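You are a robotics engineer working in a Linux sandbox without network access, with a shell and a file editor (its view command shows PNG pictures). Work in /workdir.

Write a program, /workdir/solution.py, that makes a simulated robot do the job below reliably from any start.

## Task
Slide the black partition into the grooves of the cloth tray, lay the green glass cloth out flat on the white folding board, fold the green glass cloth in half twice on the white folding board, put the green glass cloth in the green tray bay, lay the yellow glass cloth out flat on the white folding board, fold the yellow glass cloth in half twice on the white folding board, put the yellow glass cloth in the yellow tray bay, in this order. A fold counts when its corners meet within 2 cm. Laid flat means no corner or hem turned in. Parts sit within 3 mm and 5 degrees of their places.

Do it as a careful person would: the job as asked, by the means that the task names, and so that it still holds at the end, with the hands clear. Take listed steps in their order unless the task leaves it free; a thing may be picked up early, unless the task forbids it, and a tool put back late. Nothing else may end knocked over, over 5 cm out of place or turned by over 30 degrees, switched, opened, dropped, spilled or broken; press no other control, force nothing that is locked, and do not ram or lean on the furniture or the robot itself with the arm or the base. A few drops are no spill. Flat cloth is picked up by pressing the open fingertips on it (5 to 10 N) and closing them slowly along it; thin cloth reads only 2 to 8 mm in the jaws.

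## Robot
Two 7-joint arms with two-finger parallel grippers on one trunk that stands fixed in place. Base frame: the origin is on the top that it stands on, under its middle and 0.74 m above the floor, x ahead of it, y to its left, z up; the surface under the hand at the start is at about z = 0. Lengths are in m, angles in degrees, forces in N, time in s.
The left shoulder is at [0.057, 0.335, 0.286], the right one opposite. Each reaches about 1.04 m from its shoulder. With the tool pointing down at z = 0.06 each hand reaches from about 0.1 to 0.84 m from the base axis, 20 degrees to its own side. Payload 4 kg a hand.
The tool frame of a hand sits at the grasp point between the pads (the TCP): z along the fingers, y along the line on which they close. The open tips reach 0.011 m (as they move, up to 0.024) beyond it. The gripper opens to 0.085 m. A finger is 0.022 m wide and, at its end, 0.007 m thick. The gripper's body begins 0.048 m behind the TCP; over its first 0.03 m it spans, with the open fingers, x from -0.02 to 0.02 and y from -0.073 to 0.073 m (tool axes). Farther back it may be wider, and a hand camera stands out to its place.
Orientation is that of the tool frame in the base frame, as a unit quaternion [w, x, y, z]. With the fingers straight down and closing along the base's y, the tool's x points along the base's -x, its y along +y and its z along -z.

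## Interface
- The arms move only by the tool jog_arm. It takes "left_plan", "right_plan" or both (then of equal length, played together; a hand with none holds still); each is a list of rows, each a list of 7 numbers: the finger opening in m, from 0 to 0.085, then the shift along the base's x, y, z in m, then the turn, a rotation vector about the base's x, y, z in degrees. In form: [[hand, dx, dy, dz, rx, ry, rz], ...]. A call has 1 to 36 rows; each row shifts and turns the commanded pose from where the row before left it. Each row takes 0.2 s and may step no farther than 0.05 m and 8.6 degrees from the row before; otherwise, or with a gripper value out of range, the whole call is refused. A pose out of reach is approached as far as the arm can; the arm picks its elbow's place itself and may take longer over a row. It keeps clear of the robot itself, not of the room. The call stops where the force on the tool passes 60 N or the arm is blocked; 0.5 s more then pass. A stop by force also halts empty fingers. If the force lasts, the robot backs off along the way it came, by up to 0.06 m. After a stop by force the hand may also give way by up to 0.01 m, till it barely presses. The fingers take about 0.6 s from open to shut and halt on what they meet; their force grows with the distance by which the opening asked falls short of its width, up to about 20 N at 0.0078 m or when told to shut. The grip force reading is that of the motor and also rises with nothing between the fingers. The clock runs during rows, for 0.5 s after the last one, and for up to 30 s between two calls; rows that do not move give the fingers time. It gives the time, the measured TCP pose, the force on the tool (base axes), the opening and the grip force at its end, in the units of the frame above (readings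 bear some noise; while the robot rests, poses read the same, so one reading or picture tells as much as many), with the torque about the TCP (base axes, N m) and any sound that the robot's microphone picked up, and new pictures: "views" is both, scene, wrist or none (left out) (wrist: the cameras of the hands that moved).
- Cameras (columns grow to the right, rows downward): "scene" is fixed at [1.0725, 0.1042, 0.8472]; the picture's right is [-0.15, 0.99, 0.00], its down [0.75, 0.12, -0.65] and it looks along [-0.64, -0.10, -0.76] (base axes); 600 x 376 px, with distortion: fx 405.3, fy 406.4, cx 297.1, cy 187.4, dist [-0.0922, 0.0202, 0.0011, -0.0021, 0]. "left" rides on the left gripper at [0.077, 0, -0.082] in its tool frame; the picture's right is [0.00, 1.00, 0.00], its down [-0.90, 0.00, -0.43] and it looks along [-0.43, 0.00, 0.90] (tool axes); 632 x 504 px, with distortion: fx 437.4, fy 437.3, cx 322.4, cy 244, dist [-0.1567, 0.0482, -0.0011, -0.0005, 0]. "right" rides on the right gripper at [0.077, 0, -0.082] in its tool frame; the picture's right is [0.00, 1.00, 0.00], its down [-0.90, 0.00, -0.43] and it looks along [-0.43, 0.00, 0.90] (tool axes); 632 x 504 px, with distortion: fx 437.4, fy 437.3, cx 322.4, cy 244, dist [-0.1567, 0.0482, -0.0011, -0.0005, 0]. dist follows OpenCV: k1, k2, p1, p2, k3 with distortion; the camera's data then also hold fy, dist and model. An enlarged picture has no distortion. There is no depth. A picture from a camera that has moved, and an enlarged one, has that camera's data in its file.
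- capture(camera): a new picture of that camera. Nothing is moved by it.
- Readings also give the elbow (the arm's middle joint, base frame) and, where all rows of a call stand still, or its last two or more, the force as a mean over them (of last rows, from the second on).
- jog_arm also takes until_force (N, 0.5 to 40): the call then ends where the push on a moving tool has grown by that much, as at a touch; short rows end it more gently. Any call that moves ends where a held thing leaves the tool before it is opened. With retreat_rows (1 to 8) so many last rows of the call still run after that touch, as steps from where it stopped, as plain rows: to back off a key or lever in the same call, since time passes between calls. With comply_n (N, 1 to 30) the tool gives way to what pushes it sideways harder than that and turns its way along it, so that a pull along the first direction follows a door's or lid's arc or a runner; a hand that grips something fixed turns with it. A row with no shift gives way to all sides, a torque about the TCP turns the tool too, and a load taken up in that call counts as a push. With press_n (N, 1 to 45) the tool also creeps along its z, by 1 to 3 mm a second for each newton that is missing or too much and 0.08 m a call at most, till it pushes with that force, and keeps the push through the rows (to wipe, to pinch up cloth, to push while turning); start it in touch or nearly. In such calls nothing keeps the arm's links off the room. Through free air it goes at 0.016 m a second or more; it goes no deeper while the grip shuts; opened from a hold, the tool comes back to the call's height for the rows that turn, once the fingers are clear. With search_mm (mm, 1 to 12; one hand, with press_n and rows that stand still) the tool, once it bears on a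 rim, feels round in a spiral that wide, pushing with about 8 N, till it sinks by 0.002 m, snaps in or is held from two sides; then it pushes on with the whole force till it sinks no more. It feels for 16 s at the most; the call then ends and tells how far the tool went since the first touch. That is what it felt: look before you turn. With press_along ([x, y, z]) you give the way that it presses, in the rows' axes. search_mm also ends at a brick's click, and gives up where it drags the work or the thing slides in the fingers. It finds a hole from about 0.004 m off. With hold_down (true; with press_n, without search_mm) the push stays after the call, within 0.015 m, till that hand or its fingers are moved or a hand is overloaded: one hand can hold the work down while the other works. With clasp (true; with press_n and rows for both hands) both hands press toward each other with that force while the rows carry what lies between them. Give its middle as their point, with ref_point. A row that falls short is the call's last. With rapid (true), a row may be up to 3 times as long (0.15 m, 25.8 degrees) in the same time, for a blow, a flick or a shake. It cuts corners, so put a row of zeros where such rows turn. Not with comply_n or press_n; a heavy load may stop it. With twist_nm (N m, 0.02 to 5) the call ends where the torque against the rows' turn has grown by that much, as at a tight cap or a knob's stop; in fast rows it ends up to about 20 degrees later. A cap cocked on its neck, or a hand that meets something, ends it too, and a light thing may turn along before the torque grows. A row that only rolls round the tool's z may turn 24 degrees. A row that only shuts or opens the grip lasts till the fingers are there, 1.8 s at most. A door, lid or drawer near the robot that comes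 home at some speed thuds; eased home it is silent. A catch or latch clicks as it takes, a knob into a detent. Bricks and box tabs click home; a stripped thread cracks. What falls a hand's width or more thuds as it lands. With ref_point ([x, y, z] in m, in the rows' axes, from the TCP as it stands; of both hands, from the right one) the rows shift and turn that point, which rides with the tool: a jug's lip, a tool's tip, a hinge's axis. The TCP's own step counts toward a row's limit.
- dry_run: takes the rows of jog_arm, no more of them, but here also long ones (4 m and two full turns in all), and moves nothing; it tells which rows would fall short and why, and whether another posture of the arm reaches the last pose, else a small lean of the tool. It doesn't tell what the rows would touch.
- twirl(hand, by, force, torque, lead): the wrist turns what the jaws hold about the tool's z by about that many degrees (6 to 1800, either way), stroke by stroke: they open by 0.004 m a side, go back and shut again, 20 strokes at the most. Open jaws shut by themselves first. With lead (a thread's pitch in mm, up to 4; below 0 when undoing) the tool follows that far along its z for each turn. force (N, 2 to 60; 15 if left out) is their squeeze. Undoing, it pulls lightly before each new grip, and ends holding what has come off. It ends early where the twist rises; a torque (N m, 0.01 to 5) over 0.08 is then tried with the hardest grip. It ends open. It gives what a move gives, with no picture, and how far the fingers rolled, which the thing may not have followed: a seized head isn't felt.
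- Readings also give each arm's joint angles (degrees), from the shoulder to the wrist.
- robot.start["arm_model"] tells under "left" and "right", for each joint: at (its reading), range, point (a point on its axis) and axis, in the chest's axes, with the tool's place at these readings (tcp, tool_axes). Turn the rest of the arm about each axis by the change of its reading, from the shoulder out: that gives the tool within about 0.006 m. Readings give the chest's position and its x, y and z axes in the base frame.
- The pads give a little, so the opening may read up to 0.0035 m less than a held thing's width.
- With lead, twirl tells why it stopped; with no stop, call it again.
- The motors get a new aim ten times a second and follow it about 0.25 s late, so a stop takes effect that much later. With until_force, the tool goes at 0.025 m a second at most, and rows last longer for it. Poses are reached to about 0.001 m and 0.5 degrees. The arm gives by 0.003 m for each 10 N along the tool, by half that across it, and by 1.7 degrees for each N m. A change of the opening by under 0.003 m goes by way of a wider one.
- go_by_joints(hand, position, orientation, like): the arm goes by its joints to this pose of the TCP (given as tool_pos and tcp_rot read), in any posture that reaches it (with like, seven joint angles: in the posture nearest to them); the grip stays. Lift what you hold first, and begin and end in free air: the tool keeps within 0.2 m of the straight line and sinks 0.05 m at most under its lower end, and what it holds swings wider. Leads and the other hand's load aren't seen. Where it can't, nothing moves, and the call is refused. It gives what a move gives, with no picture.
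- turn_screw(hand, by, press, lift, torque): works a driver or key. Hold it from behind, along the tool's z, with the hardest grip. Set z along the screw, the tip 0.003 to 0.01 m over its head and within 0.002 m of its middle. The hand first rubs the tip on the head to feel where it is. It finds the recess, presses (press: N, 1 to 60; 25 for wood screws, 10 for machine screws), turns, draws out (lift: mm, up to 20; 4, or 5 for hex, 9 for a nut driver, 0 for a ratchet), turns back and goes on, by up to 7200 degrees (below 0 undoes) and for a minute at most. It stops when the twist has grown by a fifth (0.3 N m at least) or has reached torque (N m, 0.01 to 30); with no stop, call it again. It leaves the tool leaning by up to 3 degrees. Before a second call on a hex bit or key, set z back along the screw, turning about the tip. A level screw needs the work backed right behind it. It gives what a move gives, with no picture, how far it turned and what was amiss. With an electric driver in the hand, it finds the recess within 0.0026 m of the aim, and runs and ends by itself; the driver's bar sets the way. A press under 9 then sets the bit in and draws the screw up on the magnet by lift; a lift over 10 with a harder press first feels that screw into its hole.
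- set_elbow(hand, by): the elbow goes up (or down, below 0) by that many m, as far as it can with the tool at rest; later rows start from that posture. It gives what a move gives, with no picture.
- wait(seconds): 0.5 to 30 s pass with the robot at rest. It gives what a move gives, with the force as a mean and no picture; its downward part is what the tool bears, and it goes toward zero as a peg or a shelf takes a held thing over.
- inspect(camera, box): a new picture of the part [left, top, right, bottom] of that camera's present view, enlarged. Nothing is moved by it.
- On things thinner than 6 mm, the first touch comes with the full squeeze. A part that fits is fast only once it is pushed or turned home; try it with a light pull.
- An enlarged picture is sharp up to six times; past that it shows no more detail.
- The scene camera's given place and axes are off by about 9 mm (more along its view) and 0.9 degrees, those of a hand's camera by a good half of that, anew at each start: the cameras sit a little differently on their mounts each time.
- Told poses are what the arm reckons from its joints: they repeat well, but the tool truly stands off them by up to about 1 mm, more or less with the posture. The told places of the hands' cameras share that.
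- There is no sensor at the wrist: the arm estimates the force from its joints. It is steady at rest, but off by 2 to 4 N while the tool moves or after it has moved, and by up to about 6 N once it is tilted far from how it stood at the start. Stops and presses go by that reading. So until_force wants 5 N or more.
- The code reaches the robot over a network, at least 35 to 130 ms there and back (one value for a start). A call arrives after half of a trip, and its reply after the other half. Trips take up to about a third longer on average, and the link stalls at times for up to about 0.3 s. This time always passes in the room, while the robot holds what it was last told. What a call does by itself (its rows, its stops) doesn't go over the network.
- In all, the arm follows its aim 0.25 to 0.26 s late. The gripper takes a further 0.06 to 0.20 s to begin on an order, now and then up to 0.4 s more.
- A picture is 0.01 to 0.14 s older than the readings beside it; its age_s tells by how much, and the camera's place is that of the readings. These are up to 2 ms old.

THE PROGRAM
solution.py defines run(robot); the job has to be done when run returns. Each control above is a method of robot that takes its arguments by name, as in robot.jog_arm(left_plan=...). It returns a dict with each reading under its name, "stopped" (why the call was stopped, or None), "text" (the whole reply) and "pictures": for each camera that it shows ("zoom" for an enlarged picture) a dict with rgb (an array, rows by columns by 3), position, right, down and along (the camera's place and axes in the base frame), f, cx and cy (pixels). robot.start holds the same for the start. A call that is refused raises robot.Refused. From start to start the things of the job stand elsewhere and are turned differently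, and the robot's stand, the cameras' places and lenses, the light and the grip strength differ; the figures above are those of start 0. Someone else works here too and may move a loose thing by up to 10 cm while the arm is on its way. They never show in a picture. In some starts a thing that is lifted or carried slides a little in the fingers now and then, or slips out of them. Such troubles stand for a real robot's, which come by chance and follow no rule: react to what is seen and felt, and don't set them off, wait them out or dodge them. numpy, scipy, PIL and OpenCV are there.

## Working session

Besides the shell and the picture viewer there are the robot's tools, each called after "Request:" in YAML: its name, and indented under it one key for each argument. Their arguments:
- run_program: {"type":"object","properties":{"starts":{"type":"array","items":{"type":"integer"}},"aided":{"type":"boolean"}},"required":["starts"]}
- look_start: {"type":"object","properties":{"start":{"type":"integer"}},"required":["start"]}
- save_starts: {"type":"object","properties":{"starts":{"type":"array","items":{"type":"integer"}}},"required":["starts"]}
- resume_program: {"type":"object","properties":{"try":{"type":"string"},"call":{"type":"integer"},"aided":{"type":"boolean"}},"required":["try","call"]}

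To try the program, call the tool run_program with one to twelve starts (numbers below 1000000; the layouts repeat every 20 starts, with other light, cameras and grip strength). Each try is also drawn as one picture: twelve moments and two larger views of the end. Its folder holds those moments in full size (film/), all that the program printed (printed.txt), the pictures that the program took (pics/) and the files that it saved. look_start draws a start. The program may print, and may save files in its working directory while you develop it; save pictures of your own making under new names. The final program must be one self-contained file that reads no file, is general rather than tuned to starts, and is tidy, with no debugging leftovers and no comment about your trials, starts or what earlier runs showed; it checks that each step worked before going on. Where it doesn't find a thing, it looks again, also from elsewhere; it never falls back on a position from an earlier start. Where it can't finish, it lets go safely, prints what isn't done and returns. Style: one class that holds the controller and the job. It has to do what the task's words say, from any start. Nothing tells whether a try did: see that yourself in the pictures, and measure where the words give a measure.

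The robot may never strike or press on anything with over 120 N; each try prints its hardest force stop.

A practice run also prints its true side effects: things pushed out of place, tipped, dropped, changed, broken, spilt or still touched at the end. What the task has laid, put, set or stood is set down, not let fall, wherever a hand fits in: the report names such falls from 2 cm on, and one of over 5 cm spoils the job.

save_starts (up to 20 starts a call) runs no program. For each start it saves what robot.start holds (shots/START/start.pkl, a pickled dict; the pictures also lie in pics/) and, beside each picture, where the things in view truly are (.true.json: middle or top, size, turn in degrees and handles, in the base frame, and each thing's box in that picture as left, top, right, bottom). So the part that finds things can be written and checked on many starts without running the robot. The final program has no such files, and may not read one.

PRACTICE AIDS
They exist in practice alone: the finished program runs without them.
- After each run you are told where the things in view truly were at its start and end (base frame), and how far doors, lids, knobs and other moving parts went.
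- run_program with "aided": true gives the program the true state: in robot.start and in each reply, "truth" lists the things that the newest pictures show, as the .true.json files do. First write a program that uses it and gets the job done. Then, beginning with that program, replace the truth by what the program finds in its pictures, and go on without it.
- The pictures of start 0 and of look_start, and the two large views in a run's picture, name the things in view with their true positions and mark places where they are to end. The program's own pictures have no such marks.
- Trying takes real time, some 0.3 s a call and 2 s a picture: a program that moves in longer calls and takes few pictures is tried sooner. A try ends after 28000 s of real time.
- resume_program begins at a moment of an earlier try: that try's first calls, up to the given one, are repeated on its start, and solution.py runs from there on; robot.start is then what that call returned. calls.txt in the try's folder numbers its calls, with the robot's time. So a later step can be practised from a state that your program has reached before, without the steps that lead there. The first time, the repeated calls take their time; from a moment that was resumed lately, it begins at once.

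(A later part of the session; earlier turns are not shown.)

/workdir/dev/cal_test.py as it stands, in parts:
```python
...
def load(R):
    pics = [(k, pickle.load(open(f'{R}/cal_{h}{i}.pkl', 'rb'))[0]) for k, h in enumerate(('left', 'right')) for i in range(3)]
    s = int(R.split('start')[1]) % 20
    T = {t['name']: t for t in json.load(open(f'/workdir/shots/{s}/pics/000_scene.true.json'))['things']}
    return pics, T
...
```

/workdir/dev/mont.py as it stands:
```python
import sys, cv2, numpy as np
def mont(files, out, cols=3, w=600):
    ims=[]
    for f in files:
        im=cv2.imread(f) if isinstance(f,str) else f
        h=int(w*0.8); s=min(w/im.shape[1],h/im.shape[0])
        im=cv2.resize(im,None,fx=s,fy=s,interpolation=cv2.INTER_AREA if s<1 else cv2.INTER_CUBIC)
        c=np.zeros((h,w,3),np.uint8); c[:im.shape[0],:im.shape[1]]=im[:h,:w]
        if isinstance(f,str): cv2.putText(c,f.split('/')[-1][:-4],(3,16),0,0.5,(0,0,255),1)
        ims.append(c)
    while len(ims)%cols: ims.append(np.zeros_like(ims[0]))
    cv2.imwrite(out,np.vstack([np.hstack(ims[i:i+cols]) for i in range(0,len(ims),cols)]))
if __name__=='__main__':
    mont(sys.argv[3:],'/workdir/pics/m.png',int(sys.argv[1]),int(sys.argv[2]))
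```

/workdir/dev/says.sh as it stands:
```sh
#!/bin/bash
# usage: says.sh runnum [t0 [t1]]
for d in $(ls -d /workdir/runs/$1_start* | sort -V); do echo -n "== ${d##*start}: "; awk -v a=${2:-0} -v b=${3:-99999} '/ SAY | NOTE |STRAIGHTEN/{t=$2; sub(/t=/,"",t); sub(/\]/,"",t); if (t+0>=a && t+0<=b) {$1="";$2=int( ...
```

```bash
cd /workdir/dev; ./says.sh 048 | sed 's/P [a-z0-9]* 0:[^;]*;//g' | cut -c1-3800
```

```text
== 129:  60 STRAIGHTEN go_ l; 64 calib True board [-0.9 0.9] tray [-0.9 0.5] edge 0.213 overseen False; 83 plate [ 0.2689 0.1309 -0.0639] standing 0.82 [0.27, 0.13, 0.03]; 110 slid True 0.0027; 117 partition True [0.47, 0.415, 0.034]; 121 STRAIGHTEN set l; 123 g 0.34/0.36; 134 pinch r8.0; 148 tail d316 m0.99 a86 [135 93]; 148 join [87 8]; 158 pinch l2.5; 174 apex? [(311, np.float64(0.9))]; 184 g 0.51/0.52; 194 pinch l2.5; 207 tail d314 m0.39 a105 [39 45]; 222 pinch r3.5; 237 tail d334 m0.62 a95 [123 42]; 237 join [114 -18]; 248 pinch l2.5; 264 apex? [(181, np.float64(0.7)), (225, np.float64(0.7)), (268, np.float64(0.4))]; 264 join [ 4 -56]; 279 MISS l0.0; 288 STRAIGHTEN set r; 292 g 0.49/0.5; 305 pinch r4.5; 317 tail d91 m0.84 a87 [111 42]; 339 pinch l2.7; 353 tail d253 m0.74 a99 [93 75]; 372 MISS r0.0; 382 STRAIGHTEN set r; 385 g 0.38/0.4; 400 pinch r2.5; 412 join [28 8]; 428 pinch l5.3; 428 lay -1; 446 g 0.70/0.72; 457 pinch l2.5 r2.0; 457 lay 1; 475 g 0.93/0.95 [265 237 275 277] [2 1 0 3] [1. 0.6 0.5 0.9] in [-3, -3, -1, -1]; 475 drag 1.0; 489 g 0.98/0.99 [274 264 274 279] [2 0 1 3] [0. 0.9 0.6 0.8] in [-4, -3, 0, -1]; 507 pinch l2.0 r2.7; 507 lay -1; 525 g 0.95/0.97 [274 251 269 275] [1 1 2 3] [1. 0.8 0.5 0.9] in [-4, -2, -1, -2]; 525 drag -1; 539 g 1.00/1.0 [275 277 275 280] [2 1 3 4] [0.9 0.9 0.5 0.9] in [-3, -3, -1, -2]; 539  539 diag -8.1; 552 g 0.99/1.0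 [275 278 272 279] [1 1 3 4] [1. 1. 0.5 0.9] in [-4, -2, 0, -2]; 552  552 line [-9.9 1.1] 89.6; 564 pinch l2.5 r2.5; 565  565 mis l [9. 0.1]; 565 mis r [ 0.4 -1.3]; 568  573  576  580 g 0.50/0.52; 580  580 fold1 [145 286] [[-9, -3, 2], [2, 2, 3]]; 580 line [122.9 5.4] -0.0; 601 pinch l2.5 r4.5; 602  602 mis l [ 5.1 -3. ]; 609  614  619  625 STRAIGHTEN go_ r; 633 g 0.32/0.34; 636 g 0.32/0.34; 653 pinch r2.5; 667 tail d328 m0.24 a69 [84 48]; 676 STRAIGHTEN go_ r; 682 low agreement 0.43; 682 MISS l52.0; 688 g 0.42/0.45; 700 pinch r2.7; 715 tail d313 m0.56 a95 [123 24]; 715 join [101 -34]; 726 pinch l2.5; 741 apex? [(176, np.float64(1.0)), (273, np.float64(0.6)), (262, np.float64(0.4))]; 741 join [ 11 -53]; 752 pinch l2.5; 752 lay -1; 773 STRAIGHTEN set r; 775 g 0.62/0.66; 792 pinch l2.0 r2.7; 792 lay -1; 806 CAP;
== 200:  66 calib True board [0. 0.5] tray [0.5 0.2] edge 0.213 overseen True; 81 plate [ 0.3199 0.1304 -0.012 ] standing 0.84 [0.32, 0.13, 0.03]; 106 slid True 0.0028; 113 partition True [0.52, 0.414, 0.034]; 116 STRAIGHTEN set l; 118 g 0.34/0.36; 133 pinch r3.2; 145 NOJOIN [ -24 -175]; 145 tail d223 m0.63 a75 [ 54 120]; 155 STRAIGHTEN set r; 169 pinch l2.4; 180 tail d336 m0.97 a85 [ 66 111]; 180 join [114 -63]; 191 pinch r2.4; 207 apex? [(183, np.float64(0.7)), (214, np.float64(0.6)), (272, np.float64(0.5)), (81, np.float64(0.3)), (240, np.float64(0.1))]; 207 join [72 0]; 218 pinch r8.4; 218 lay -1; 237 g 0.85/0.87 [277 236 259 265] [ 1 3 8 16] [0.9 0.9 0.4 0. ] in [0, -1, -2, -1]; 252 pinch l2.4 r2.1; 252 lay 1; 268 g 0.98/1.0 [276 270 279 266] [1 3 2 3] [0.9 0.9 0.5 0.9] in [-1, -1, -1, -2]; 268  268 diag -21.6; 280 g 0.94/0.96 [276 269 276 266] [1 7 2 4] [0.9 0.7 0.7 1. ] in [-1, -1, -1, -2]; 280  280 line [14.3 21. ] 85.7; 291 pinch l2.4 r2.4; 292  292 mis l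 [1.4 3.7]; 292 mis r [4.5 0.9]; 295  299  302  305 g 0.49/0.52; 305  305 fold1 [149 283] [[-6, -7, 2], [-1, 1, 7]]; 305 line [122. 9.1] -0.3; 321 pinch l2.4 r3.5; 322  322 mis l [-1.6 6.6]; 328  333  336  342 STRAIGHTEN go_ r; 348 g 0.31/0.33; 350 g 0.31/0.33; 360 pinch r2.4; 370 tail d290 m0.63 a74 [ 72 126]; 370 join [ 94 -94]; 385 pinch l2.4; 403 STRAIGHTEN set l; 405 apex? [(133, np.float64(0.7)), (292, np.float64(0.5))]; 416 g 0.54/0.54; 432 MISS l0.0 r2.4; 441 g 0.58/0.58; 457 pinch l2.1 r2.4; 457 lay 1; 477 g 0.54/0.55; 488 MISS l0.0 r2.4; 497 g 0.56/0.56; 512 pinch l3.8; 524 tail d263 m0.89 a83 [66 54]; 533 STRAIGHTEN go_ l; 549 pinch r3.5; 561 tail d306 m0.96 a85 [99 93]; 561 join [97 10]; 576 pinch l2.4; 593 apex? [(101, np.float64(0.7)), (294, np.float64(0.5)), (288, np.float64(0.3)), (6, np.float64(0.2)), (189, np.float64(0.2))]; 602 STRAIGHTEN set r; 605 g 0.40/0.43; 617 pinch r2.4; 627 join [ 18 -30]; 641 pinch l2.4; 641 lay -1; 660 g 0.77/0.79; 676 pinch l2.4 r2.8; 676 lay -1; 694 g 0.90/0.93 [272 277 262 237] [6 1 1 1] [0.7 0.7 1. 0.6] in [-2, -1, -1, 8]; 694 drag -1.0; 707 g 0.90/0.91 [269 278 270 242] [6 1 2 4] [0.7 0.7 1. 0.4] in [-1, -2, -1, 10]; 707 drag 1; 720 g 0.94/0.97 [275 279 280 216] [8 4 1 1] [0.4 0.6 1. 0. ] in [-2, -2, -1, 0]; 732 pinch l2.4 r2.1; 732 lay -1; 750 g 0.86/0.89 [272 280 289 187] [6 2 2 2] [0.7 0.8 0.9 0. ] in [-1, -1, -1, 50]; 762 pinch l2.4 r2.4; 762 lay 1; 779 g 0.99/1.0 [276 263 274 264] [4 1 3 3] [0.9 0.8 0.7 1. ] in [-1, -1, -1, -2]; 779 drag -1; 791 g 1.00/1.0 [272 269 277 270] [4 1 2 4] [1. 0.8 0.9 0.9] in [-3, -1, 0, -2]; 791  791 diag -8.9; 802 g 0.99/1.0 [276 269 277 270] [3 1 3 4] [0.9 1. 0.9 1. ] in [-1, -1, -1, -1]; 802  802 line [-13. 0.2] 89.0; 802 CAP;
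== 201:  50 calib True board [-0.2 0.5] tray [-0.5 0.7] edge 0.213 overseen True; 66 plate [ 0.3197 0.1305 -0.0381] standing 0.86 [0.32, 0.13, 0.03]; 91 slid True 0.0028; 98 partition True [0.52, 0.415, 0.034]; 102 g 0.33/0.36; 116 pinch r2.8; 129 join [ 62 -37]; 144 pinch l2.8; 144 lay -1; 162 STRAIGHTEN go_ r; 167 g 0.50/0.54; 178 pinch r2.1; 191 join [ 32 -113]; 205 pinch l2.8; 205 lay -1; 225 g 0.33/0.37; 228 STRAIGHTEN set l; 244 pinch r5.3; 256 tail d329 m0.63 a77 [ 42 156]; 256 join [ 97 -69]; 271 pinch l5.3; 289 STRAIGHTEN set l; 291 apex? [(182, np.float64(0.8)), (325, np.float64(0.6)), (23, np.float64(0.1))]; 291 join [67 7]; 301 pinch l3.2; 301 lay -1; 320 STRAIGHTEN set r; 323 g 0.47/0.5; 338 pinch l3.8 r6.6; 338 lay 1; 355 g 0.93/0.95 [276 280 273 241] [4 4 2 0] [0.5 0.9 0.7 0.8] in [3, -2, -2, -2]; 355 drag -1; 366 g 0.98/1.0 [271 277 275 276] [3 3 3 2] [0.9 1. 0.5 0.8] in [0, -2, -2, -2]; 366  366 diag -5.8; 366  366 line [ 1.2 -4.1] 90.6; 377 pinch l2.4 r2.4; 379  379 mis l [10.7 5.2]; 379 mis r [-1.3 1.5]; 381  386  389  393 STRAIGHTEN go_ r; 398 g 0.49/0.52; 398  398 fold1 [145 286] [[-8, -8, 2], [-3, 2, 5]]; 398 line [122.1 6.4] -0.4; 412 pinch l3.2 r11.9; 413  413 mis l [1.3 8.6]; 419  424  427  433 STRAIGHTEN go_ r; 437 g 0.33/0.36; 439 g 0.33/0.36; 449 pinch r2.4; 460 tail d263 m0.39 a83 [45 27]; 479 pinch l3.2; 494 tail d267 m0.84 a95 [78 57]; 504 STRAIGHTEN set l; 513 pinch r3.2; 526 tail d324 m0.43 a75 [87 33]; 526 join [ 113 -126]; 537 pinch l2.8; 552 apex? [(240, np.float64(0.8)), (267, np.float64(0.6)), (167, np.float64(0.6)), (248, np.float64(0.4)), (9, np.float64(0.4)), (9, np.float64(0.3)), (42, np.float64(0.; 552 join [26 34]; 563 pinch l2.4; 563 lay -1; 581 g 0.96/0.99 [275 271 257 252] [ 1 3 1 11] [1. 0.7 0.9 0. ] in [-2, -2, -1, 16]; 581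 drag -1.0; 593 g 0.99/1.0 [275 271 274 264] [0 3 1 3] [1. 0.4 0.9 0.7] in [-2, -2, -2, -2]; 593 drag 1; 605 g 0.99/1.0 [276 272 271 268] [0 3 1 3] [1. 0.7 0.9 0.7] in [-3, -1, -1, -2]; 605  605 diag 6.5; 605  605 line [ 0.9 -4.4] 90.9; 615 pinch l2.4 r2.4; 616  616 mis l [-4.4 -4.5]; 616 mis r [ 0.3 -0.3]; 619  624  627  630 STRAIGHTEN go_ r; 635 g 0.50/0.52; 635  635 fold1 [146 289] [[-2, 6, 1], [-2, -2, 1]]; 635 line [119.7 10.6] -0.2; 654 pinch l3.5 r4.6; 656  656 mis l [ 1.7 -3.6]; 662  666  669  675 STRAIGHTEN go_ r; 679 g 0.25/0.27; 679 fold2 [145 146] max 17 [[-5, -1, -3], [5, -6, -2], [4, 1, 2], [-6, 7, 2]]; 679  695 g 0.25/0.27; 695 round [139 149] max 17 [[-1, 4, -3], [-5, -7, -2], [2, -4, 2], [6, 5, 2]]; 695  705 pinch l3.5; 705  710  714  714 bay max 18 [[6, 1, -2], [-1, -7, -2], [0, 11, 0], [-5, -6, 2]]; 714 on wall False; 717 y 0.27/0.3; 728 pinch r2.4; 740 join [-24 -11]; 753 pinch l2.8; 753 lay -1; 774 y 0.92/0.97 [274 272 202 280] [1 1 1 0] [0.6 0.9 0.9 0.1] in [-6, -1, -3, 44]; 789 MISS l2.4 r0.0; 799 y 0.88/0.93 [257 263 204 272] [2 1 1 0] [1. 0.3 0.9 0.2] in [-8, -6, -3, 42]; 803 CAP;
== 202:  53 calib True board [1.5 0.8] tray [0.6 1. ] edge 0.213 overseen True; 69 plate [0.3209 0.1301 0.0418] standing 0.84 [0.32, 0.13, 0.03]; 94 slid True 0.0029; 101 partition True [0.52, 0.416, 0.034]; 104 g 0.34/0.36; 119 pinch r2.9; 131 tail d269 m1.00 a88 [108 69]; 131 join [55 5]; 141 pinch l2.9; 157 apex? [(52, np.float64(0.4)), (229, np.float64(0.4)), (201, np.float64(0.3)), (219, np.float64(0.2)), (257, np.float64(0.2)), (130, np.float64(0.1))]; 157 join [109 76]; 171 pinch l6.8; 171 lay -1; 188 g 0.51/0.55; 199 pinch l3.2 r2.1; 199 lay 1; 219 g 0.51/0.55; 235 pinch r3.6; 248 tail d282 m0.80 a79 [126 165]; 248 join [79 6]; 262 pinch l3.6; 278 apex? [(228, np.float64(0.6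)), (51, np.float64(0.5)), (28, np.float64(0.5)), (21, np.float64(0.1))]; 278 join [118 64]; 293 pinch l5.5; 293 lay -1; 308 g 0.37/0.41; 324 pinch r2.9; 335 tail d315 m0.98 a85 [129 117]; 335 join [104 -92]; 351 pinch l3.2; 367 STRAIGHTEN set l; 370 apex? [(311, np.float64(0.8)), (233, np.float64(0.5)), (50, np.float64(0.3))]; 381 g 0.69/0.69; 396 pinch l2.9 r2.5; 396 lay -1; 414 g 0.99/1.0 [277 265 274 274] [1 2 0 3] [0.6 0.7 0.9 1. ] in [-2, -1, -2, -2]; 414  414 diag 7.6; 426 g 1.00/1.0 [281 273 278 277] [3 2 2 3] [1. 0.7 0.7 0.9] in [-2, -2, -2, -3]; 426  426 line [ 15.9 -11.1] 88.6; 437 pinch l2.5 r2.5; 438  438 mis l [-4.8 -1.4]; 438 mis r [ 4.7 -0.7]; 441  445  448  451 g 0.51/0.53; 451  451 fold1 [145 290] [[3, 4, 2], [1, -2, 2]]; 451 line [123.8 10.7] 0.3; 470 pinch l4.7 r5.5; 471  471 mis l [-0.8 -3.9]; 477  482  485  491 STRAIGHTEN go_ r; 497 g 0.28/0.29; 497 fold2 [152 165] max 24 [[-2, -10, -1], [4, 3, -1], [-6, 14, -1], [2, -9, 1]]; 497  512 g 0.28/0.29; 512 round [152 161] max 24 [[-9, 1, -1], [4, -5, -1], [15, 4, 0], [-8, -2, 1]]; 512  528 pinch l3.6; 528  533  537  537 bay max 9 [[4, 1, -2], [-3, -1, -1], [-4, -2, 0], [2, 2, 2]]; 537 on wall False; 540 y 0.29/0.3; 556 pinch r2.5; 569 tail d223 m0.54 a88 [30 81]; 578 STRAIGHTEN set r; 592 pinch l2.9; 604 tail d303 m0.43 a102 [87 30]; 627 pinch r2.5; 641 tail d330 m0.83 a83 [141 48]; 641 join [92 -6]; 651 pinch l2.5; 666 apex? [(206, np.float64(0.5)), (54, np.float64(0.4)), (303, np.float64(0.4)), (281, np.float64(0.3)), (325, np.float64(0.2)), (28, np.float64(0.1)), (28, np.float64(; 666 join [ -5 -23]; 676 pinch l2.1; 676 lay -1; 694 STRAIGHTEN go_ r; 699 y 0.76/0.81; 714 pinch l2.1 r2.5; 714 lay -1; 735 y 0.98/1.0 [265 271 270 270] [2 0 1 1] [0.8 0.9 0.9 0.8] in [-5, -2, -5, -3]; 735  735 diag -0.6; 735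  735 line [-5.2 -2. ] 97.8; 746 pinch l2.5 r2.5; 747  747 mis l [-1.5 -0.7]; 747 mis r [ 1.4 -0.4]; 750  755  758  761 y 0.49/0.51; 761  761 fold1 [140 282] [[0, -5, 2], [-1, -3, 6]]; 761 line [119.4 -5. ] -0.7; 776 pinch l3.2 r2.5; 777  777 mis l [ 0.9 -9.4]; 783  787  791  796 STRAIGHTEN go_ r; 802 y 0.24/0.27; 802 fold2 [138 142] max 25 [[-14, 9, -1], [6, -4, -1], [4, -8, 1], [4, 1, 3]]; 802  802 CAP;
== 203:  58 calib True board [-0.1 -1.2] tray [-0.2 -1.6] edge 0.213 overseen True; 66 plate [ 0.3195 0.129 -0.05 ] standing 0.86 [0.32, 0.13, 0.03]; 92 slid False 0.0026; 108 slid False 0.0026; 125 slid False 0.0026; 140 slid False 0.0026; 140 partition False [0.514, 0.359, 0.08]; 164 plate [ 0.533 0.083 -1.0901] standing 0.76 [0.535, 0.085, 0.035]; 190 slid False 0.0033; 202 slid False 0.0033; 214 slid False 0.0033; 230 slid False 0.0033; 230 partition False [0.509, 0.405, 0.081]; 233 NOTE ['stopped in row 10 (left hand): the held thing left the tool']; 266 plate [0.5306 0.4156 0.0863] standing 0.69 [0.531, 0.417, 0.034]; 295 slid True 0.0026; 301 partition True [0.484, 0.415, 0.006]; 305 g 0.34/0.36; 320 pinch r2.6; 332 NOJOIN [ 15 -180]; 332 tail d310 m0.16 a67 [18 48]; 354 pinch l2.3; 365 tail d320 m0.90 a82 [156 63]; 365 join [ 85 -10]; 376 pinch r2.3; 393 STRAIGHTEN set r; 396 apex? [(247, np.float64(0.7)), (18, np.float64(0.4)), (142, np.float64(0.4)), (216, np.float64(0.3)), (58, np.float64(0.3))]; 396 NOJOIN [-33 -26]; 404 g 0.76/0.77; 419 pinch l2.6 r2.0; 419 lay -1; 438 g 0.96/0.98 [273 266 257 256] [2 1 0 1] [0.9 0.6 0.8 0.4] in [2, -2, -3, 0]; 438 drag -1.0; 450 g 0.99/1.0 [273 277 274 276] [3 1 4 2] [1. 0.5 0.9 1. ] in [2, -3, -2, 0]; 450  450 diag 4.9; 450  450 line [-1.1 14.6] 93.3; 462 pinch l2.3 r2.3; 463  463 mis l [-11.9 -2.2]; 463 mis r [3.9 2.1];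 467  471  475  480 g 0.51/0.52; 480  480 fold1 [145 287] [[3, 8, 4], [-1, 6, 13]]; 480 line [122.2 7.6] 0.6; 480 MISS l85.1 r22.4; 480  482 g 0.51/0.52; 482  482 fold1 [145 286] [[3, 8, 4], [-1, 6, 13]]; 482 line [122.1 7.4] 0.5; 482 MISS l85.1 r22.4; 482  483 g 0.51/0.52; 483  483 fold1 [145 287] [[3, 8, 4], [-1, 6, 13]]; 483 line [122.3 7.7] 0.6; 483 MISS l85.1 r22.4; 483  485 g 0.51/0.52; 485  485 fold1 [145 287] [[3, 8, 4], [-1, 6, 13]]; 485 line [122.3 6.9] 0.3; 485 MISS l85.1 r22.4; 485  487 g 0.51/0.52; 489 g 0.51/0.52; 506 pinch l2.3 r2.0; 506 lay -1; 524 g 0.50/0.52; 535 pinch l2.6; 548 tail d319 m0.63 a89 [102 108]; 548 join [127 41]; 560 pinch r2.3; 581 STRAIGHTEN set r; 584 apex? [(306, np.float64(0.1)), (305, np.float64(0.1)), (64, np.float64(0.1))]; 595 g 0.59/0.61; 609 pinch l2.3; 619 tail d288 m0.47 a93 [ 15 123]; 619 join [ 65 -66]; 635 pinch r5.0; 650 apex? [(14, np.float64(0.4)), (203, np.float64(0.2)), (247, np.float64(0.2)), (53, np.float64(0.1)), (45, np.float64(0.1))]; 659 g 0.45/0.48; 669 pinch l2.6; 680 tail d276 m0.73 a79 [51 48]; 702 pinch r2.6; 715 tail d335 m0.51 a73 [72 48]; 734 pinch l2.6; 748 tail d328 m0.81 a87 [45 81]; 748 NOJOIN [117 -8]; 759 g 0.41/0.45; 769 pinch l2.3; 782 tail d241 m0.77 a84 [147 39]; 793 STRAIGHTEN set l; 800 CAP;
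== 204:  53 calib True board [-0.2 0.9] tray [-0.4 1. ] edge 0.213 overseen True; 70 plate [ 0.3195 0.1304 -0.2024] standing 0.83 [0.32, 0.13, 0.03]; 96 slid True 0.0029; 104 partition True [0.52, 0.415, 0.034]; 107 STRAIGHTEN set l; 109 g 0.34/0.35; 125 pinch r2.9; 137 join [ 58 -38]; 153 pinch l2.9; 153 lay -1; 174 STRAIGHTEN go_ r; 179 g 0.47/0.51; 195 pinch l2.0 r2.0; 195 lay 1; 213 g 0.98/1.0 [264 272 278 263] [2 1 3 3] [0.2 1. 0.8 1. ] in [-4, -3, -1, -3]; 213 drag 1.0; 226 g 0.99/1.0 [271 273 277 276] [4 1 2 3] [0.5 1. 0.8 1. ] in [-3, -3, -1, -3]; 226  226 diag -2.6; 226  226 line [23.3 6.6] 88.8; 241 pinch l2.3 r2.3; 242  242 mis l [ 6.4 -5.3]; 242 mis r [36.7 9. ]; 253 g 0.79/0.8; 269 pinch l3.2 r2.9; 269 lay 1; 287 g 0.98/1.0 [271 264 280 273] [4 1 4 4] [0.8 0.8 0.7 1. ] in [-4, -2, -2, -4]; 287  287 diag -5.5; 287  287 line [7.9 9.9] 92.3; 298 pinch l2.3 r2.3; 300  300 mis l [4.4 6.5]; 300 mis r [-1.3 -0.7]; 303  308  311  315 g 0.49/0.51; 315  315 fold1 [144 287] [[-6, -9, 2], [-4, 1, 2]]; 315 line [119.7 9.3] 0.1; 336 pinch l2.3 r4.0; 337  337 mis l [-7.2 5.2]; 343  348  351  357 STRAIGHTEN go_ r; 364 g 0.31/0.34; 366 g 0.30/0.34; 382 pinch r3.6; 393 join [ 38 -99]; 408 pinch l2.3; 408 lay -1; 429 g 0.51/0.55; 440 pinch l2.3; 452 join [-28 -70]; 467 pinch r2.9; 467 lay -1; 489 g 0.95/0.97 [276 276 260 276] [3 5 2 0] [1. 0.4 0.7 0.3] in [-5, -2, -1, -4]; 489 drag -1.0; 501 g 0.97/1.0 [276 272 271 277] [4 2 2 1] [1. 0.8 0.6 0.3] in [-5, -2, -1, -4]; 501  501 diag 7.2; 514 g 0.99/1.0 [278 274 277 278] [5 2 3 1] [1. 0.8 0.8 0.4] in [-5, -2, -1, -4]; 514  514 line [1.6 4.7] 92.0; 526 pinch l2.3 r2.3; 527  527 mis l [ 7. -0.8]; 527 mis r [-4.2 -3. ]; 530  535  538  541 STRAIGHTEN go_ r; 546 g 0.49/0.52; 546  546 fold1 [143 293] [[-6, 6, 2], [-2, -3, 2]]; 546 line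 [120. -12.3] 0.1; 551 NOTE ['right : row 12 (row 12: the arm would meet the other arm; short by 0.011 m and 2.0 degrees)']; 567 pinch l5.6 r3.2; 568  568 mis l [ 0.2 -7.2]; 575  580  583  589 g 0.26/0.28; 589 fold2 [143 148] max 16 [[-2, -8, -3], [4, 0, -2], [-9, 6, 1], [6, 1, 2]]; 589  606 g 0.26/0.29; 606 round [144 146] max 16 [[-7, 2, -3], [0, -4, -2], [5, 9, 1], [1, -6, 3]]; 606  618 pinch l2.0; 626 g 0.26/0.27; 626 round [146 152] max 26 [[-6, 3, -2], [10, 12, -1], [-1, -5, -1], [-1, -11, 4]]; 626  638 pinch l2.0; 647 g 0.28/0.31; 647 round [151 166] max 49 [[-6, -11, -2], [-5, 6, -2], [16, 24, -1], [-6, -18, 4]]; 647  663 pinch l2.9; 671 g 0.28/0.3; 671 round [151 166] max 51 [[-5, -12, -1], [-5, 5, -1], [15, 27, 0], [-5, -20, 3]]; 671  683 pinch l2.0; 691 g 0.29/0.3; 691 round [151 172] max 62 [[20, 33, -1], [-5, 2, -1], [-7, -14, -1], [-8, -22, 4]]; 691  703 pinch l2.0; 711 g 0.28/0.31; 714 g 0.28/0.31; 724 pinch r1.6; 735 join [ 51 -104]; 749 pinch l3.2; 749 lay -1; 770 g 0.31/0.35; 786 pinch l2.0; 798 tail d314 m0.05 a67 [ 18 141]; 802 CAP;
< truncated lines 7-8 >
...OIN [97 79]; 189 join [101 -25]; 200 pinch r2.4; 217 apex? [(272, np.float64(0.9)), (262, np.float64(0.7)), (173, np.float64(0.4)), (204, np.float64(0.4)), (26, np.float64(0.3)), (42, np.float64(0.3))]; 217 join [ 91 -90]; 227 pinch r12.0; 227 lay -1; 244 g 0.47/0.51; 255 MISS l2.4 r1.3; 265 g 0.51/0.55; 277 MISS l2.4 r1.3; 286 g 0.56/0.59; 298 MISS l0.0 r9.7; 307 g 0.60/0.64; 322 MISS l0.0 r3.2; 331 g 0.66/0.69; 347 MISS l2.4 r0.0; 350 NOTE ['right : row 8 (row 8: joint 4 at its end (1 is at the shoulder); short by 0.006 m and 0.0 degrees)']; 353 NOTE ['right : row 3 (row 3: joint 4 at its end (1 is at the shoulder); short by 0.021 m and 0.0 degrees)']; 358 g 0.68/0.73; 374 pinch l2.8 r4.1; 374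 lay -1; 393 g 0.74/0.78; 406 pinch l2.4 r2.0; 406 lay 1; 423 g 0.95/0.95 [270 276 269 265] [ 5 1 1 15] [1. 0.7 1. 0. ] in [-1, -3, -2, 10]; 434 pinch l2.0 r2.0; 434 lay 1; 452 g 0.97/0.98 [269 264 265 275] [ 4 1 1 10] [0.8 0.7 1. 0. ] in [-2, -3, -2, 9]; 452 drag -1; 465 g 1.00/1.0 [271 277 277 281] [ 3 1 1 16] [0.7 0.9 1. 0. ] in [-2, -2, -2, 10]; 476 MISS l2.4 r0.0; 486 g 1.00/1.0 [269 277 277 280] [ 5 0 1 16] [1. 0.8 1. 0. ] in [-2, -1, -2, 10]; 501 MISS l2.8 r1.3; 511 g 0.99/1.0 [264 262 271 280] [ 4 5 1 13] [0.9 0.8 1. 0. ] in [-2, -2, -2, 10]; 523 pinch l2.4 r2.0; 523 lay 1; 542 g 0.98/1.0 [259 262 271 277] [ 6 5 2 11] [1. 0. 1. 0.] in [-1, -1, -2, 10]; 546 STRAIGHTEN set l; 548 STRAIGHTEN go_ l; 562 MISS r1.3; 572 g 0.98/1.0 [261 258 272 279] [ 3 4 1 13] [0.8 0. 1. 0. ] in [-3, -3, -2, 10]; 582 MISS r1.3; 592 g 0.98/0.99 [263 256 272 279] [ 3 3 1 14] [0.6 0. 1. 0. ] in [-4, -3, -2, 11]; 602 pinch r2.4; 615 tail d316 m0.99 a86 [105 81]; 615 join [107 -88]; 626 pinch l2.8; 646 apex? [(215, np.float64(0.7)), (26, np.float64(0.5)), (297, np.float64(0.4)), (107, np.float64(0.4)), (24, np.float64(0.3)), (72, np.float64(0.3)), (122, np.float64(; 646 join [93 56]; 655 pinch l3.2; 655 lay -1; 672 STRAIGHTEN set r; 675 g 0.69/0.73; 686 pinch l2.0 r2.4; 686 lay 1; 704 g 0.93/0.94 [275 215 284 273] [2 6 3 6] [0.8 0.4 0.3 0.8] in [-2, -3, 12, 0]; 719 pinch l2.0 r2.4; 719 lay -1; 735 STRAIGHTEN set r; 738 g 0.74/0.76; 751 MISS l0.0 r2.4; 761 g 0.84/0.86 [261 270 266 216] [ 6 12 3 1] [1. 0. 1. 0.4] in [-2, 7, -2, -1]; 773 MISS l1.5 r2.0; 783 g 0.93/0.94 [268 272 263 248] [ 7 11 2 2] [0.8 0. 1. 1. ] in [-3, 7, -2, 0]; 795 MISS l0.0 r2.0; 804 g 0.89/0.9 [265 270 267 234] [ 6 12 3 1] [0.7 0. 0.9 0.5] in [-2, 8, -3, 0]; 804 CAP;
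== 207:  108 STRAIGHTEN go_ l; 113 calib True board [0.2 0.1] tray [ 0.7 -0.9] edge 0.213 overseen True; 128 plate [ 0.3198 0.1295 -0.0606] standing 0.84 [0.32, 0.13, 0.03]; 154 slid True 0.0029; 161 partition True [0.521, 0.412, 0.034]; 164 STRAIGHTEN set l; 167 g 0.34/0.36; 177 pinch r2.3; 189 join [ 30 -118]; 203 pinch l2.0; 203 lay -1; 223 g 0.76/0.78; 238 pinch l2.3 r2.3; 238 lay 1; 255 g 1.00/1.0 [276 277 272 274] [2 1 7 1] [0.9 1. 0.5 0.9] in [-2, -3, -2, -1]; 255  255 diag -10.1; 266 g 0.99/1.0 [277 278 278 277] [2 1 5 5] [0.8 1. 0.5 1. ] in [-2, -3, -2, -1]; 266  266 line [15.6 22.8] 90.6; 276 pinch l2.3 r2.3; 277  277 mis l [ 2.6 -5.6]; 277 mis r [27.5 -3.5]; 286 g 0.79/0.82; 298 pinch l2.3 r2.3; 298 lay 1; 315 g 0.99/1.0 [263 277 278 265] [3 1 4 3] [0.6 1. 0.5 1. ] in [0, -2, -2, -1]; 315 drag 1.0; 327 g 1.00/1.0 [271 278 278 276] [0 0 5 3] [0.9 1. 0.6 1. ] in [0, -1, -2, -2]; 327  327 diag -2.5; 327  327 line [23.4 -1. ] 90.4; 337 pinch l2.3 r2.3; 339  339 mis l [ 3.7 -0.8]; 339 mis r [23.9 -2.6]; 347 g 0.79/0.82; 359 pinch l2.9 r2.3; 359 lay 1; 376 g 0.98/1.0 [271 259 279 277] [1 0 6 4] [1. 1. 0.5 1. ] in [-1, -2, -3, -2]; 376 drag 1.0; 389 g 1.00/1.0 [273 273 279 277] [1 0 5 3] [1. 1. 0.7 0.9] in [-1, -2, -2, -3]; 389  389 diag -9.2; 399 g 0.98/0.99 [271 273 277 275] [1 1 5 4] [1. 1. 0.7 1. ] in [0, -1, -2, -2]; 399  399 line [24. 6.3] 88.3; 416 pinch l2.3 r2.3; 417  417 mis l [ 7.3 -0. ]; 417 mis r [ 2.4 -3.3]; 419  424  427  430 STRAIGHTEN go_ r; 434 g 0.50/0.52; 434  434 fold1 [146 286] [[-11, -3, 0], [-1, 4, 4]]; 434 line [123.9 5. ] -0.5; 454 pinch l2.3 r3.6; 455  455 mis l [ 1.4 -14.4]; 461  466  469  474 STRAIGHTEN go_ r; 479 g 0.30/0.32; 481 g 0.30/0.32; 492 pinch r2.9; 504 tail d253 m0.89 a88 [48 84]; 512 STRAIGHTEN go_ r; 528 pinch l2.9; 539 join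 [ 25 -89]; 553 pinch r6.8; 553 lay -1; 570 STRAIGHTEN set r; 574 g 0.40/0.43; 587 pinch r12.7; 602 join [26 5]; 616 pinch l2.3; 616 lay -1; 634 STRAIGHTEN go_ r; 639 g 0.63/0.65; 654 pinch l4.0 r2.0; 654 lay 1; 670 g 0.89/0.91 [210 260 281 265] [0 2 3 3] [0.5 0.6 1. 1. ] in [-1, 9, -2, 0]; 686 pinch l2.3 r2.0; 686 lay -1; 704 g 1.00/1.0 [273 277 275 265] [2 2 1 2] [0.7 0.6 0.9 0.8] in [0, -3, -1, -2]; 704  704 diag -1.4; 704  704 line [10.7 11. ] 89.9; 715 pinch l2.3 r2.3; 716  716 mis l [-6.8 1.9]; 716 mis r [-0.1 -0.9]; 720  725  728  731 g 0.50/0.52; 731  731 fold1 [144 288] [[3, 0, 4], [-2, 1, 3]]; 731 line [122. 7.1] -0.7; 747 pinch l3.2 r8.5; 748  748 mis l [-5.5 -0.6]; 753  758  761  767 STRAIGHTEN go_ r; 773 g 0.25/0.27; 773 fold2 [141 149] max 19 [[7, -1, -2], [-6, 10, 0], [0, -8, 0], [1, -2, 2]]; 773  788 g 0.25/0.26; 788 round [141 144] max 20 [[0, -7, -2], [10, 7, -1], [-8, -1, 0], [-1, -1, 4]]; 788  800 pinch l3.6; 800  805  807 CAP;
== 208:  49 calib True board [ 0. -0.3] tray [ 0.2 -0.3] edge 0.213 overseen True; 63 plate [ 0.3199 0.1292 -0.179 ] standing 0.84 [0.32, 0.13, 0.03]; 88 slid True 0.0028; 95 partition True [0.52, 0.415, 0.034]; 99 STRAIGHTEN set l; 101 g 0.33/0.36; 112 pinch r2.3; 124 tail d316 m0.98 a85 [114 135]; 124 join [ 87 -83]; 135 MISS l0.0; 146 g 0.45/0.48; 158 pinch r2.3; 170 tail d320 m0.85 a80 [162 78]; 170 join [71 9]; 180 pinch l2.3; 196 apex? [(174, np.float64(1.0)), (226, np.float64(0.8)), (261, np.float64(0.5)), (96, np.float64(0.5)), (244, np.float64(0.3)), (25, np.float64(0.2))]; 196 join [ 9 -51]; 205 MISS l0.0; 214 g 0.50/0.49; 229 MISS l3.9 r0.7; 238 g 0.50/0.5; 253 MISS l0.0 r2.3; 262 g 0.48/0.49; 277 MISS l1.2 r3.7; 286 STRAIGHTEN set r; 288 g 0.47/0.48; 304 pinch r3.7; 316 tail d268 m0.74 a89 [33 63]; 337 pinch l3.2; 351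 tail d339 m0.79 a78 [165 96]; 351 join [108 36]; 367 pinch r2.3; 384 STRAIGHTEN set r; 386 apex? [(255, np.float64(1.0)), (11, np.float64(0.4)), (232, np.float64(0.4)), (40, np.float64(0.2)), (118, np.float64(0.1))]; 386 join [-60 21]; 402 pinch r2.3; 402 lay -1; 419 g 0.97/0.99 [271 265 280 275] [0 3 7 2] [1. 0.9 0.8 0.9] in [-3, -4, -3, 0]; 419  419 diag 1.3; 419  419 line [ 2.1 -15.7] 90.1; 430 pinch l2.3 r2.3; 431  431 mis l [-8.8 -0.4]; 431 mis r [2.8 1.2]; 434  438  441  445 g 0.50/0.51; 445  445 fold1 [145 287] [[1, 3, 2], [0, -1, 1]]; 445 line [118.8 7.6] 0.3; 452 NOTE ['left : row 13 (row 13: the arm would meet the other arm; short by 0.011 m and 7.0 degrees)', 'right hand out of reach, approached as far as the arm can: row 1; 467 pinch l2.3 r3.9; 468  468 mis l [-6.5 -9.3]; 474  479  482  488 STRAIGHTEN go_ r; 493 g 0.30/0.31; 495 g 0.29/0.31; 511 pinch r3.7; 522 tail d151 m0.35 a85 [54 30]; 541 pinch l2.3; 554 tail d257 m0.54 a90 [114 30]; 563 STRAIGHTEN set l; 572 pinch r3.2; 583 tail d353 m0.73 a77 [162 168]; 583 join [ 119 -128]; 594 pinch l2.3; 611 STRAIGHTEN set l; 614 apex? [(252, np.float64(0.9)), (282, np.float64(0.4)), (9, np.float64(0.4)), (124, np.float64(0.3)), (47, np.float64(0.3))]; 614 join [-61 -29]; 623 pinch l2.3; 623 lay -1; 641 g 0.94/0.96 [273 272 242 261] [3 0 4 5] [0.7 0.7 0.7 0.4] in [-3, 0, -2, -1]; 641 drag -1.0; 653 g 0.97/0.98 [271 274 251 271] [3 0 1 6] [0.7 0.6 1. 0.5] in [-3, -1, -2, -2]; 653 drag 1; 665 g 0.98/1.0 [275 278 253 272] [3 1 1 5] [0.7 0.6 0.9 0.3] in [-2, -1, -2, -1]; 665 drag -1; 677 g 0.98/1.0 [272 279 253 272] [3 1 2 6] [0.8 0.7 1. 0.5] in [-2, 0, -1, -1]; 693 pinch l2.1 r2.3; 693 lay -1; 713 g 1.00/1.0 [273 280 274 272] [3 1 0 2] [0.7 0.6 1. 1. ] in [-2, 0, -1, 0]; 713  713 diag -10.9; 724 g 0.99/1.0 [277 282 274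 275] [3 2 1 4] [0.7 0.8 1. 1. ] in [-2, -1, -3, 0]; 724  724 line [11. -2.6] 86.2; 736 pinch l2.3 r2.3; 737  737 mis l [-2.8 -3.1]; 737 mis r [ 4.5 -0.5]; 740  745  748  751 g 0.51/0.52; 751  751 fold1 [148 284] [[4, -1, 1], [-4, 0, 6]]; 751 line [122.2 -5.2] -0.8; 755 NOTE ['left : row 12 (row 12: the arm would meet the other arm; short by 0.006 m and 4.0 degrees)', 'right hand out of reach, approached as far as the arm can: row 1; 772 pinch l6.9 r3.7; 773  773 mis l [-5.4 -7.7]; 778  783  786  792 STRAIGHTEN go_ r; 798 g 0.26/0.28; 798 fold2 [144 149] max 23 [[-7, 2, -1], [3, -1, -1], [4, -11, 0], [0, 11, 3]]; 798  803 CAP;
== 211:  54 calib True board [-0.1 -0.7] tray [ 1. -0.3] edge 0.213 overseen True; 68 plate [ 0.3204 0.1789 -0.0319] standing 0.85 [0.32, 0.18, 0.03]; 95 slid True 0.0028; 102 partition True [0.52, 0.465, 0.034]; 105 g 0.33/0.36; 121 pinch r2.4; 133 tail d316 m0.97 a85 [153 126]; 133 join [ 90 -115]; 144 pinch l2.4; 161 STRAIGHTEN set l; 164 apex? [(235, np.float64(0.9)), (224, np.float64(0.5)), (136, np.float64(0.5)), (260, np.float64(0.1)), (14, np.float64(0.1))]; 164 join [-45 -31]; 174 pinch l2.0; 174 lay -1; 192 g 0.99/1.0 [273 274 280 265] [1 1 2 2] [0.8 1. 0.9 1. ] in [-2, -5, -4, -1]; 192  192 diag -5.2; 192  192 line [6.2 6.1] 89.1; 204 pinch l2.4 r2.4; 205  205 mis l [-2.3 -1.7]; 205 mis r [7.3 0.6]; 208  213  216  221 g 0.50/0.53; 221  221 fold1 [144 287] [[1, -2, 2], [0, 4, 2]]; 221 line [121.1 -6.2] 0.2; 235 pinch l4.8 r8.0; 237  237 mis l [-3.2 -1.5]; 243  248  252  258 STRAIGHTEN go_ r; 263 g 0.25/0.28; 263 fold2 [144 147] max 15 [[-4, -2, -1], [1, 8, 1], [7, 1, 1], [-4, -7, 1]]; 263  279 g 0.26/0.28; 279 round [146 147] max 13 [[-1, 4, -1], [6, 1, 1], [2, -7, 1], [-6, 3, 1]]; 279  295 pinch l4.0; 295  300  305  305 bay max 57 [[27,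 25, 0], [-1, -6, 0], [-9, -8, 0], [-17, -11, 2]]; 305 on wall False; 308 y 0.28/0.3; 319 pinch r2.8; 330 join [-15 -32]; 344 pinch l2.4; 344 lay -1; 364 y 0.56/0.59; 376 pinch l2.0 r4.4; 376 lay -1; 395 y 0.53/0.55; 412 pinch l2.0 r2.4; 412 lay 1; 430 y 0.64/0.69; 441 pinch l2.0 r2.8; 441 lay 1; 459 y 0.70/0.75; 470 pinch l2.0 r2.4; 470 lay -1; 492 y 0.97/1.0 [268 268 271 270] [ 4 2 2 14] [0.4 0.7 0.9 0. ] in [-2, -7, -5, 9]; 503 MISS l2.4 r1.2; 513 y 0.97/1.0 [275 268 268 273] [ 3 1 2 12] [0.6 0.7 0.9 0. ] in [-2, -4, -6, 8]; 528 MISS l2.8 r1.2; 539 y 0.96/1.0 [272 272 269 269] [ 3 1 2 11] [0.8 0.6 0.9 0. ] in [-1, -5, -5, 2]; 539 drag -1; 551 y 0.97/1.0 [268 276 275 277] [2 1 2 5] [0.8 0.6 1. 0.7] in [0, -3, -6, -3]; 551  551 diag -9.8; 563 y 0.96/1.0 [270 274 273 275] [3 1 1 6] [0.9 0.7 1. 0.8] in [-1, -3, -5, -2]; 563  563 line [-2.3 -6.7] 87.6; 575 pinch l2.4 r2.4; 576  576 mis l [-2.4 -3.6]; 576 mis r [4.3 3.3]; 579  584  587  591 y 0.49/0.52; 591  591 fold1 [146 281] [[5, -1, 4], [-5, 1, 6]]; 591 line [124.2 -4.5] 0.7; 595 NOTE ['right : row 12 (row 12: the arm would meet the other arm; short by 0.037 m and 5.0 degrees)']; 606 pinch l4.4 r3.6; 607  607 mis l [ 2.3 22.3]; 613  618  621  627 STRAIGHTEN go_ r; 634 y 0.25/0.29; 644 fold2 [142 150] max 23 [[-4, 7, -7], [2, 8, -5], [1, -12, 5], [0, -4, 6]]; 644  660 y 0.26/0.28; 660 round [147 148] max 23 [[7, 4, -7], [8, -2, -5], [-12, -2, 5], [-4, 0, 8]]; 660  676 pinch l3.6; 676  681  686  686 bay max 29 [[5, -5, -7], [5, -14, -4], [2, 13, 4], [-11, 7, 7]]; 686 on wall False; 689 END;
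== 216:  4 STRAIGHTEN set l; 64 calib True board [-0.4 0.6] tray [-0.7 1.1] edge 0.214 overseen False; 80 plate [0.2193 0.1806 0.0413] standing 0.83 [0.22, 0.18, 0.03]; 107 slid True 0.0028; 114 partition True [0.42, 0.466, 0.034]; 118 STRAIGHTEN set l; 121 g 0.34/0.36; 135 pinch r3.2; 149 tail d282 m0.98 a85 [102 99]; 149 join [54 18]; 159 pinch l1.8; 174 apex? [(294, np.float64(0.9)), (213, np.float64(0.6))]; 174 join [188 38]; 183 MISS l0.7; 192 g 0.74/0.8; 207 pinch l2.8; 220 tail d292 m0.74 a88 [60 33]; 242 pinch r3.5; 257 tail d297 m0.63 a95 [126 33]; 257 join [ 83 -18]; 268 pinch l2.4; 289 apex? [(274, np.float64(0.4)), (227, np.float64(0.2)), (247, np.float64(0.1))]; 289 join [20 30]; 299 MISS l0.0; 307 STRAIGHTEN go_ r; 312 g 0.59/0.58; 327 MISS l1.0 r2.4; 336 g 0.63/0.63; 350 NOTE ['stopped in row 3 (right hand): the held thing left the tool']; 350 MISS l3.5 r0.0; 362 g 0.64/0.66; 378 MISS l0.0 r2.1; 386 g 0.64/0.66; 398 NOTE ['stopped in row 3 (left hand): the held thing left the tool']; 398 MISS l0.0 r2.1; 409 g 0.66/0.67; 422 pinch l2.8; 436 tail d312 m0.84 a80 [117 63]; 436 join [106 63]; 451 pinch r3.2; 469 apex? [(147, np.float64(1.0)), (286, np.float64(0.5)), (247, np.float64(0.1))]; 479 STRAIGHTEN set r; 481 g 0.45/0.48; 485 STRAIGHTEN set l; 487 STRAIGHTEN go_ l; 506 pinch r3.8; 518 tail d241 m0.99 a90 [129 69]; 538 pinch l3.2; 553 tail d293 m0.14 a78 [21 93]; 569 pinch l2.4; 582 tail d312 m1.00 a88 [99 84]; 582 join [105 -3]; 593 pinch r2.4; 610 apex? [(211, np.float64(0.9)), (310, np.float64(0.1))]; 610 join [-24 43]; 620 pinch r2.4; 620 lay -1; 640 g 0.64/0.67; 650 MISS l2.4 r1.0; 659 g 0.65/0.68; 675 pinch l2.4 r2.4; 675 lay 1; 692 STRAIGHTEN go_ r; 696 g 0.97/1.0 [260 270 273 248] [5 0 2 2] [0. 1. 1. 0.6] in [-1, -3, -1, -2]; 696 drag 1.0; 708 g 0.98/1.0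 [266 264 276 273] [2 1 2 3] [0.9 0.8 1. 0.6] in [1, -3, -1, -3]; 708 drag -1; 721 g 0.99/1.0 [266 272 277 270] [1 0 2 3] [0.9 0.9 1. 0.6] in [-1, -2, -1, -3]; 721  721 diag 21.8; 732 g 0.95/0.97 [274 270 270 267] [2 1 5 3] [0.9 0.9 1. 0.6] in [0, -1, -2, -3]; 732  732 line [8.1 1.6] 92.8; 744 pinch l2.4 r2.4; 745  745 mis l [-4.6 1.3]; 745 mis r [-6.8 1.9]; 748  754  757  761 g 0.50/0.52; 761  761 fold1 [147 285] [[-8, 6, 16], [2, -1, 3]]; 761 line [120.8 -8.2] -0.3; 779 pinch l5.9 r3.5; 780  780 mis l [-10. 1.7]; 787  793  796  802 NOTE ['left : row 16 (row 16: joint 6, 7 at its end (1 is at the shoulder); short by 0.008 m and 11.0 degrees)']; 802 CAP;
```

```bash
cd /workdir/dev; cat tags2.py; cat lib.py | head -60; grep -c "TAG close" /workdir/runs/04[89]*/log.txt /workdir/runs/050*/log.txt; python3 - <<'E'
import pickle,glob
p=pickle.load(open(sorted(glob.glob('/workdir/runs/050_start130/p*.pkl'))[-1],'rb'))
for t in p['truth']:
    if 'glass' in t['name']: print(t)
E
```

```text
"""usage: tags2.py cols width tags t0 t1 runs...   top views for 'look' with true corners (size = height), raw pictures for the rest"""
from lib import *
J = job(); ims = []
cols, w, tags, t0, t1 = int(sys.argv[1]), int(sys.argv[2]), sys.argv[3].split(','), float(sys.argv[4]), float(sys.argv[5])
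for R in sys.argv[6:]:
    R = '/workdir/runs/' + R
    for l in open(R + '/log.txt'):
        if ' TAG ' not in l: continue
        name, n = l.split()[-2:]
        t = float(l.split('t=')[1].split(']')[0])
        if name not in tags or not t0 <= t <= t1: continue
        p = loadpic(R + '/p%03d.pkl' % int(n))
        if name.startswith('look'):
            J.board, J.tray = p['board'], p['tray']
            c = p['board'][:2] if p['camera'] == 'scene' else p['position'][:2] + J.way(p['poses'][p['camera']][3]) * p['position'][2] * 0.33
            box = (c[0] - 0.2, c[0] + 0.2, c[1] - 0.25, c[1] + 0.25); im = bgr(J.top_view(p, box, 0.005, 0.001)[0])
            px = lambda q: (int((q[1] - box[2]) * 1000), int((q[0] - box[0]) * 1000))
            for t in p['truth'] or []:
                for k, q in enumerate(t.get('own_corners', [])):
                    cv2.circle(im, px(q), 5, (255, 0, 255), 2); cv2.putText(im, str(k), (px(q)[0] + 6, px(q)[1]), 0, 0.6, (255, 0, 255), 2)
        else:
            im = bgr(p['rgb'])
        cv2.putText(im, '%s:%s t%.0f' % (R.split('start')[1], n, p['clock']), (3, 22), 0, 0.7, (0, 0, 255), 2); ims.append(im)
mont(ims, '/workdir/pics/m.png', cols, w)
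import pickle, glob, json, sys, os
import numpy as np, cv2
sys.path.insert(0, '/workdir/dev')
from mont import mont
np.set_printoptions(precision=4, suppress=True, linewidth=220)
exec(''.join(open(f).read() for f in sorted(glob.glob('/workdir/dev/p[0-9]_*.py'))))
def loadpic(f):
    p = pickle.load(open(f, 'rb')); p['rgb'] = cv2.imdecode(p['rgb'], 1); return p
def truth0(R):
    s = int(R.rstrip('/').split('start')[1]) % 20
    return {t['name']: t for t in json.load(open(f'/workdir/shots/{s}/pics/000_scene.true.json'))['things']}
def job():
    class Rb: start = pickle.load(open('/workdir/shots/0/start.pkl', 'rb'))
    return ClothJob(Rb())
def bgr(im): return np.ascontiguousarray(np.clip(im, 0, 255).astype(np.uint8)[:, :, ::-1])
/workdir/runs/048_start129/log.txt:0
/workdir/runs/048_start200/log.txt:0
/workdir/runs/048_start201/log.txt:1
/workdir/runs/048_start202/log.txt:1
/workdir/runs/048_start203/log.txt:0
/workdir/runs/048_start204/log.txt:1
/workdir/runs/048_start205/log.txt:1
/workdir/runs/048_start206/log.txt:0
/workdir/runs/048_start207/log.txt:1
/workdir/runs/048_start208/log.txt:1
/workdir/runs/048_start211/log.txt:2
/workdir/runs/048_start216/log.txt:0
/workdir/runs/049_start130/log.txt:1
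/workdir/runs/050_start130/log.txt:0
{'name': 'green glass cloth', 'centre': [0.563, -0.243, 0.016], 'corners': [[0.485, -0.262, 0.001], [0.569, -0.368, 0.004], [0.67, -0.226, 0.001], [0.562, -0.144, 0.002]], 'top_z': 0.058, 'own_corners': [[0.557, -0.265, 0.001], [0.67, -0.226, 0.001], [0.556, -0.242, 0.003], [0.548, -0.232, 0.003]], 'lies_open': 0.35}
{'name': 'yellow glass cloth', 'centre': [0.537, 0.045, 0.011], 'corners': [[0.464, 0.101, 0.016], [0.472, -0.017, 0.01], [0.609, -0.011, 0.02], [0.611, 0.113, 0.006]], 'top_z': 0.036, 'own_corners': [[0.603, 0.114, 0.013], [0.593, 0.115, 0.006], [0.611, 0.113, 0.006], [0.6, 0.103, 0.009]], 'lies_open': 0.29}
```

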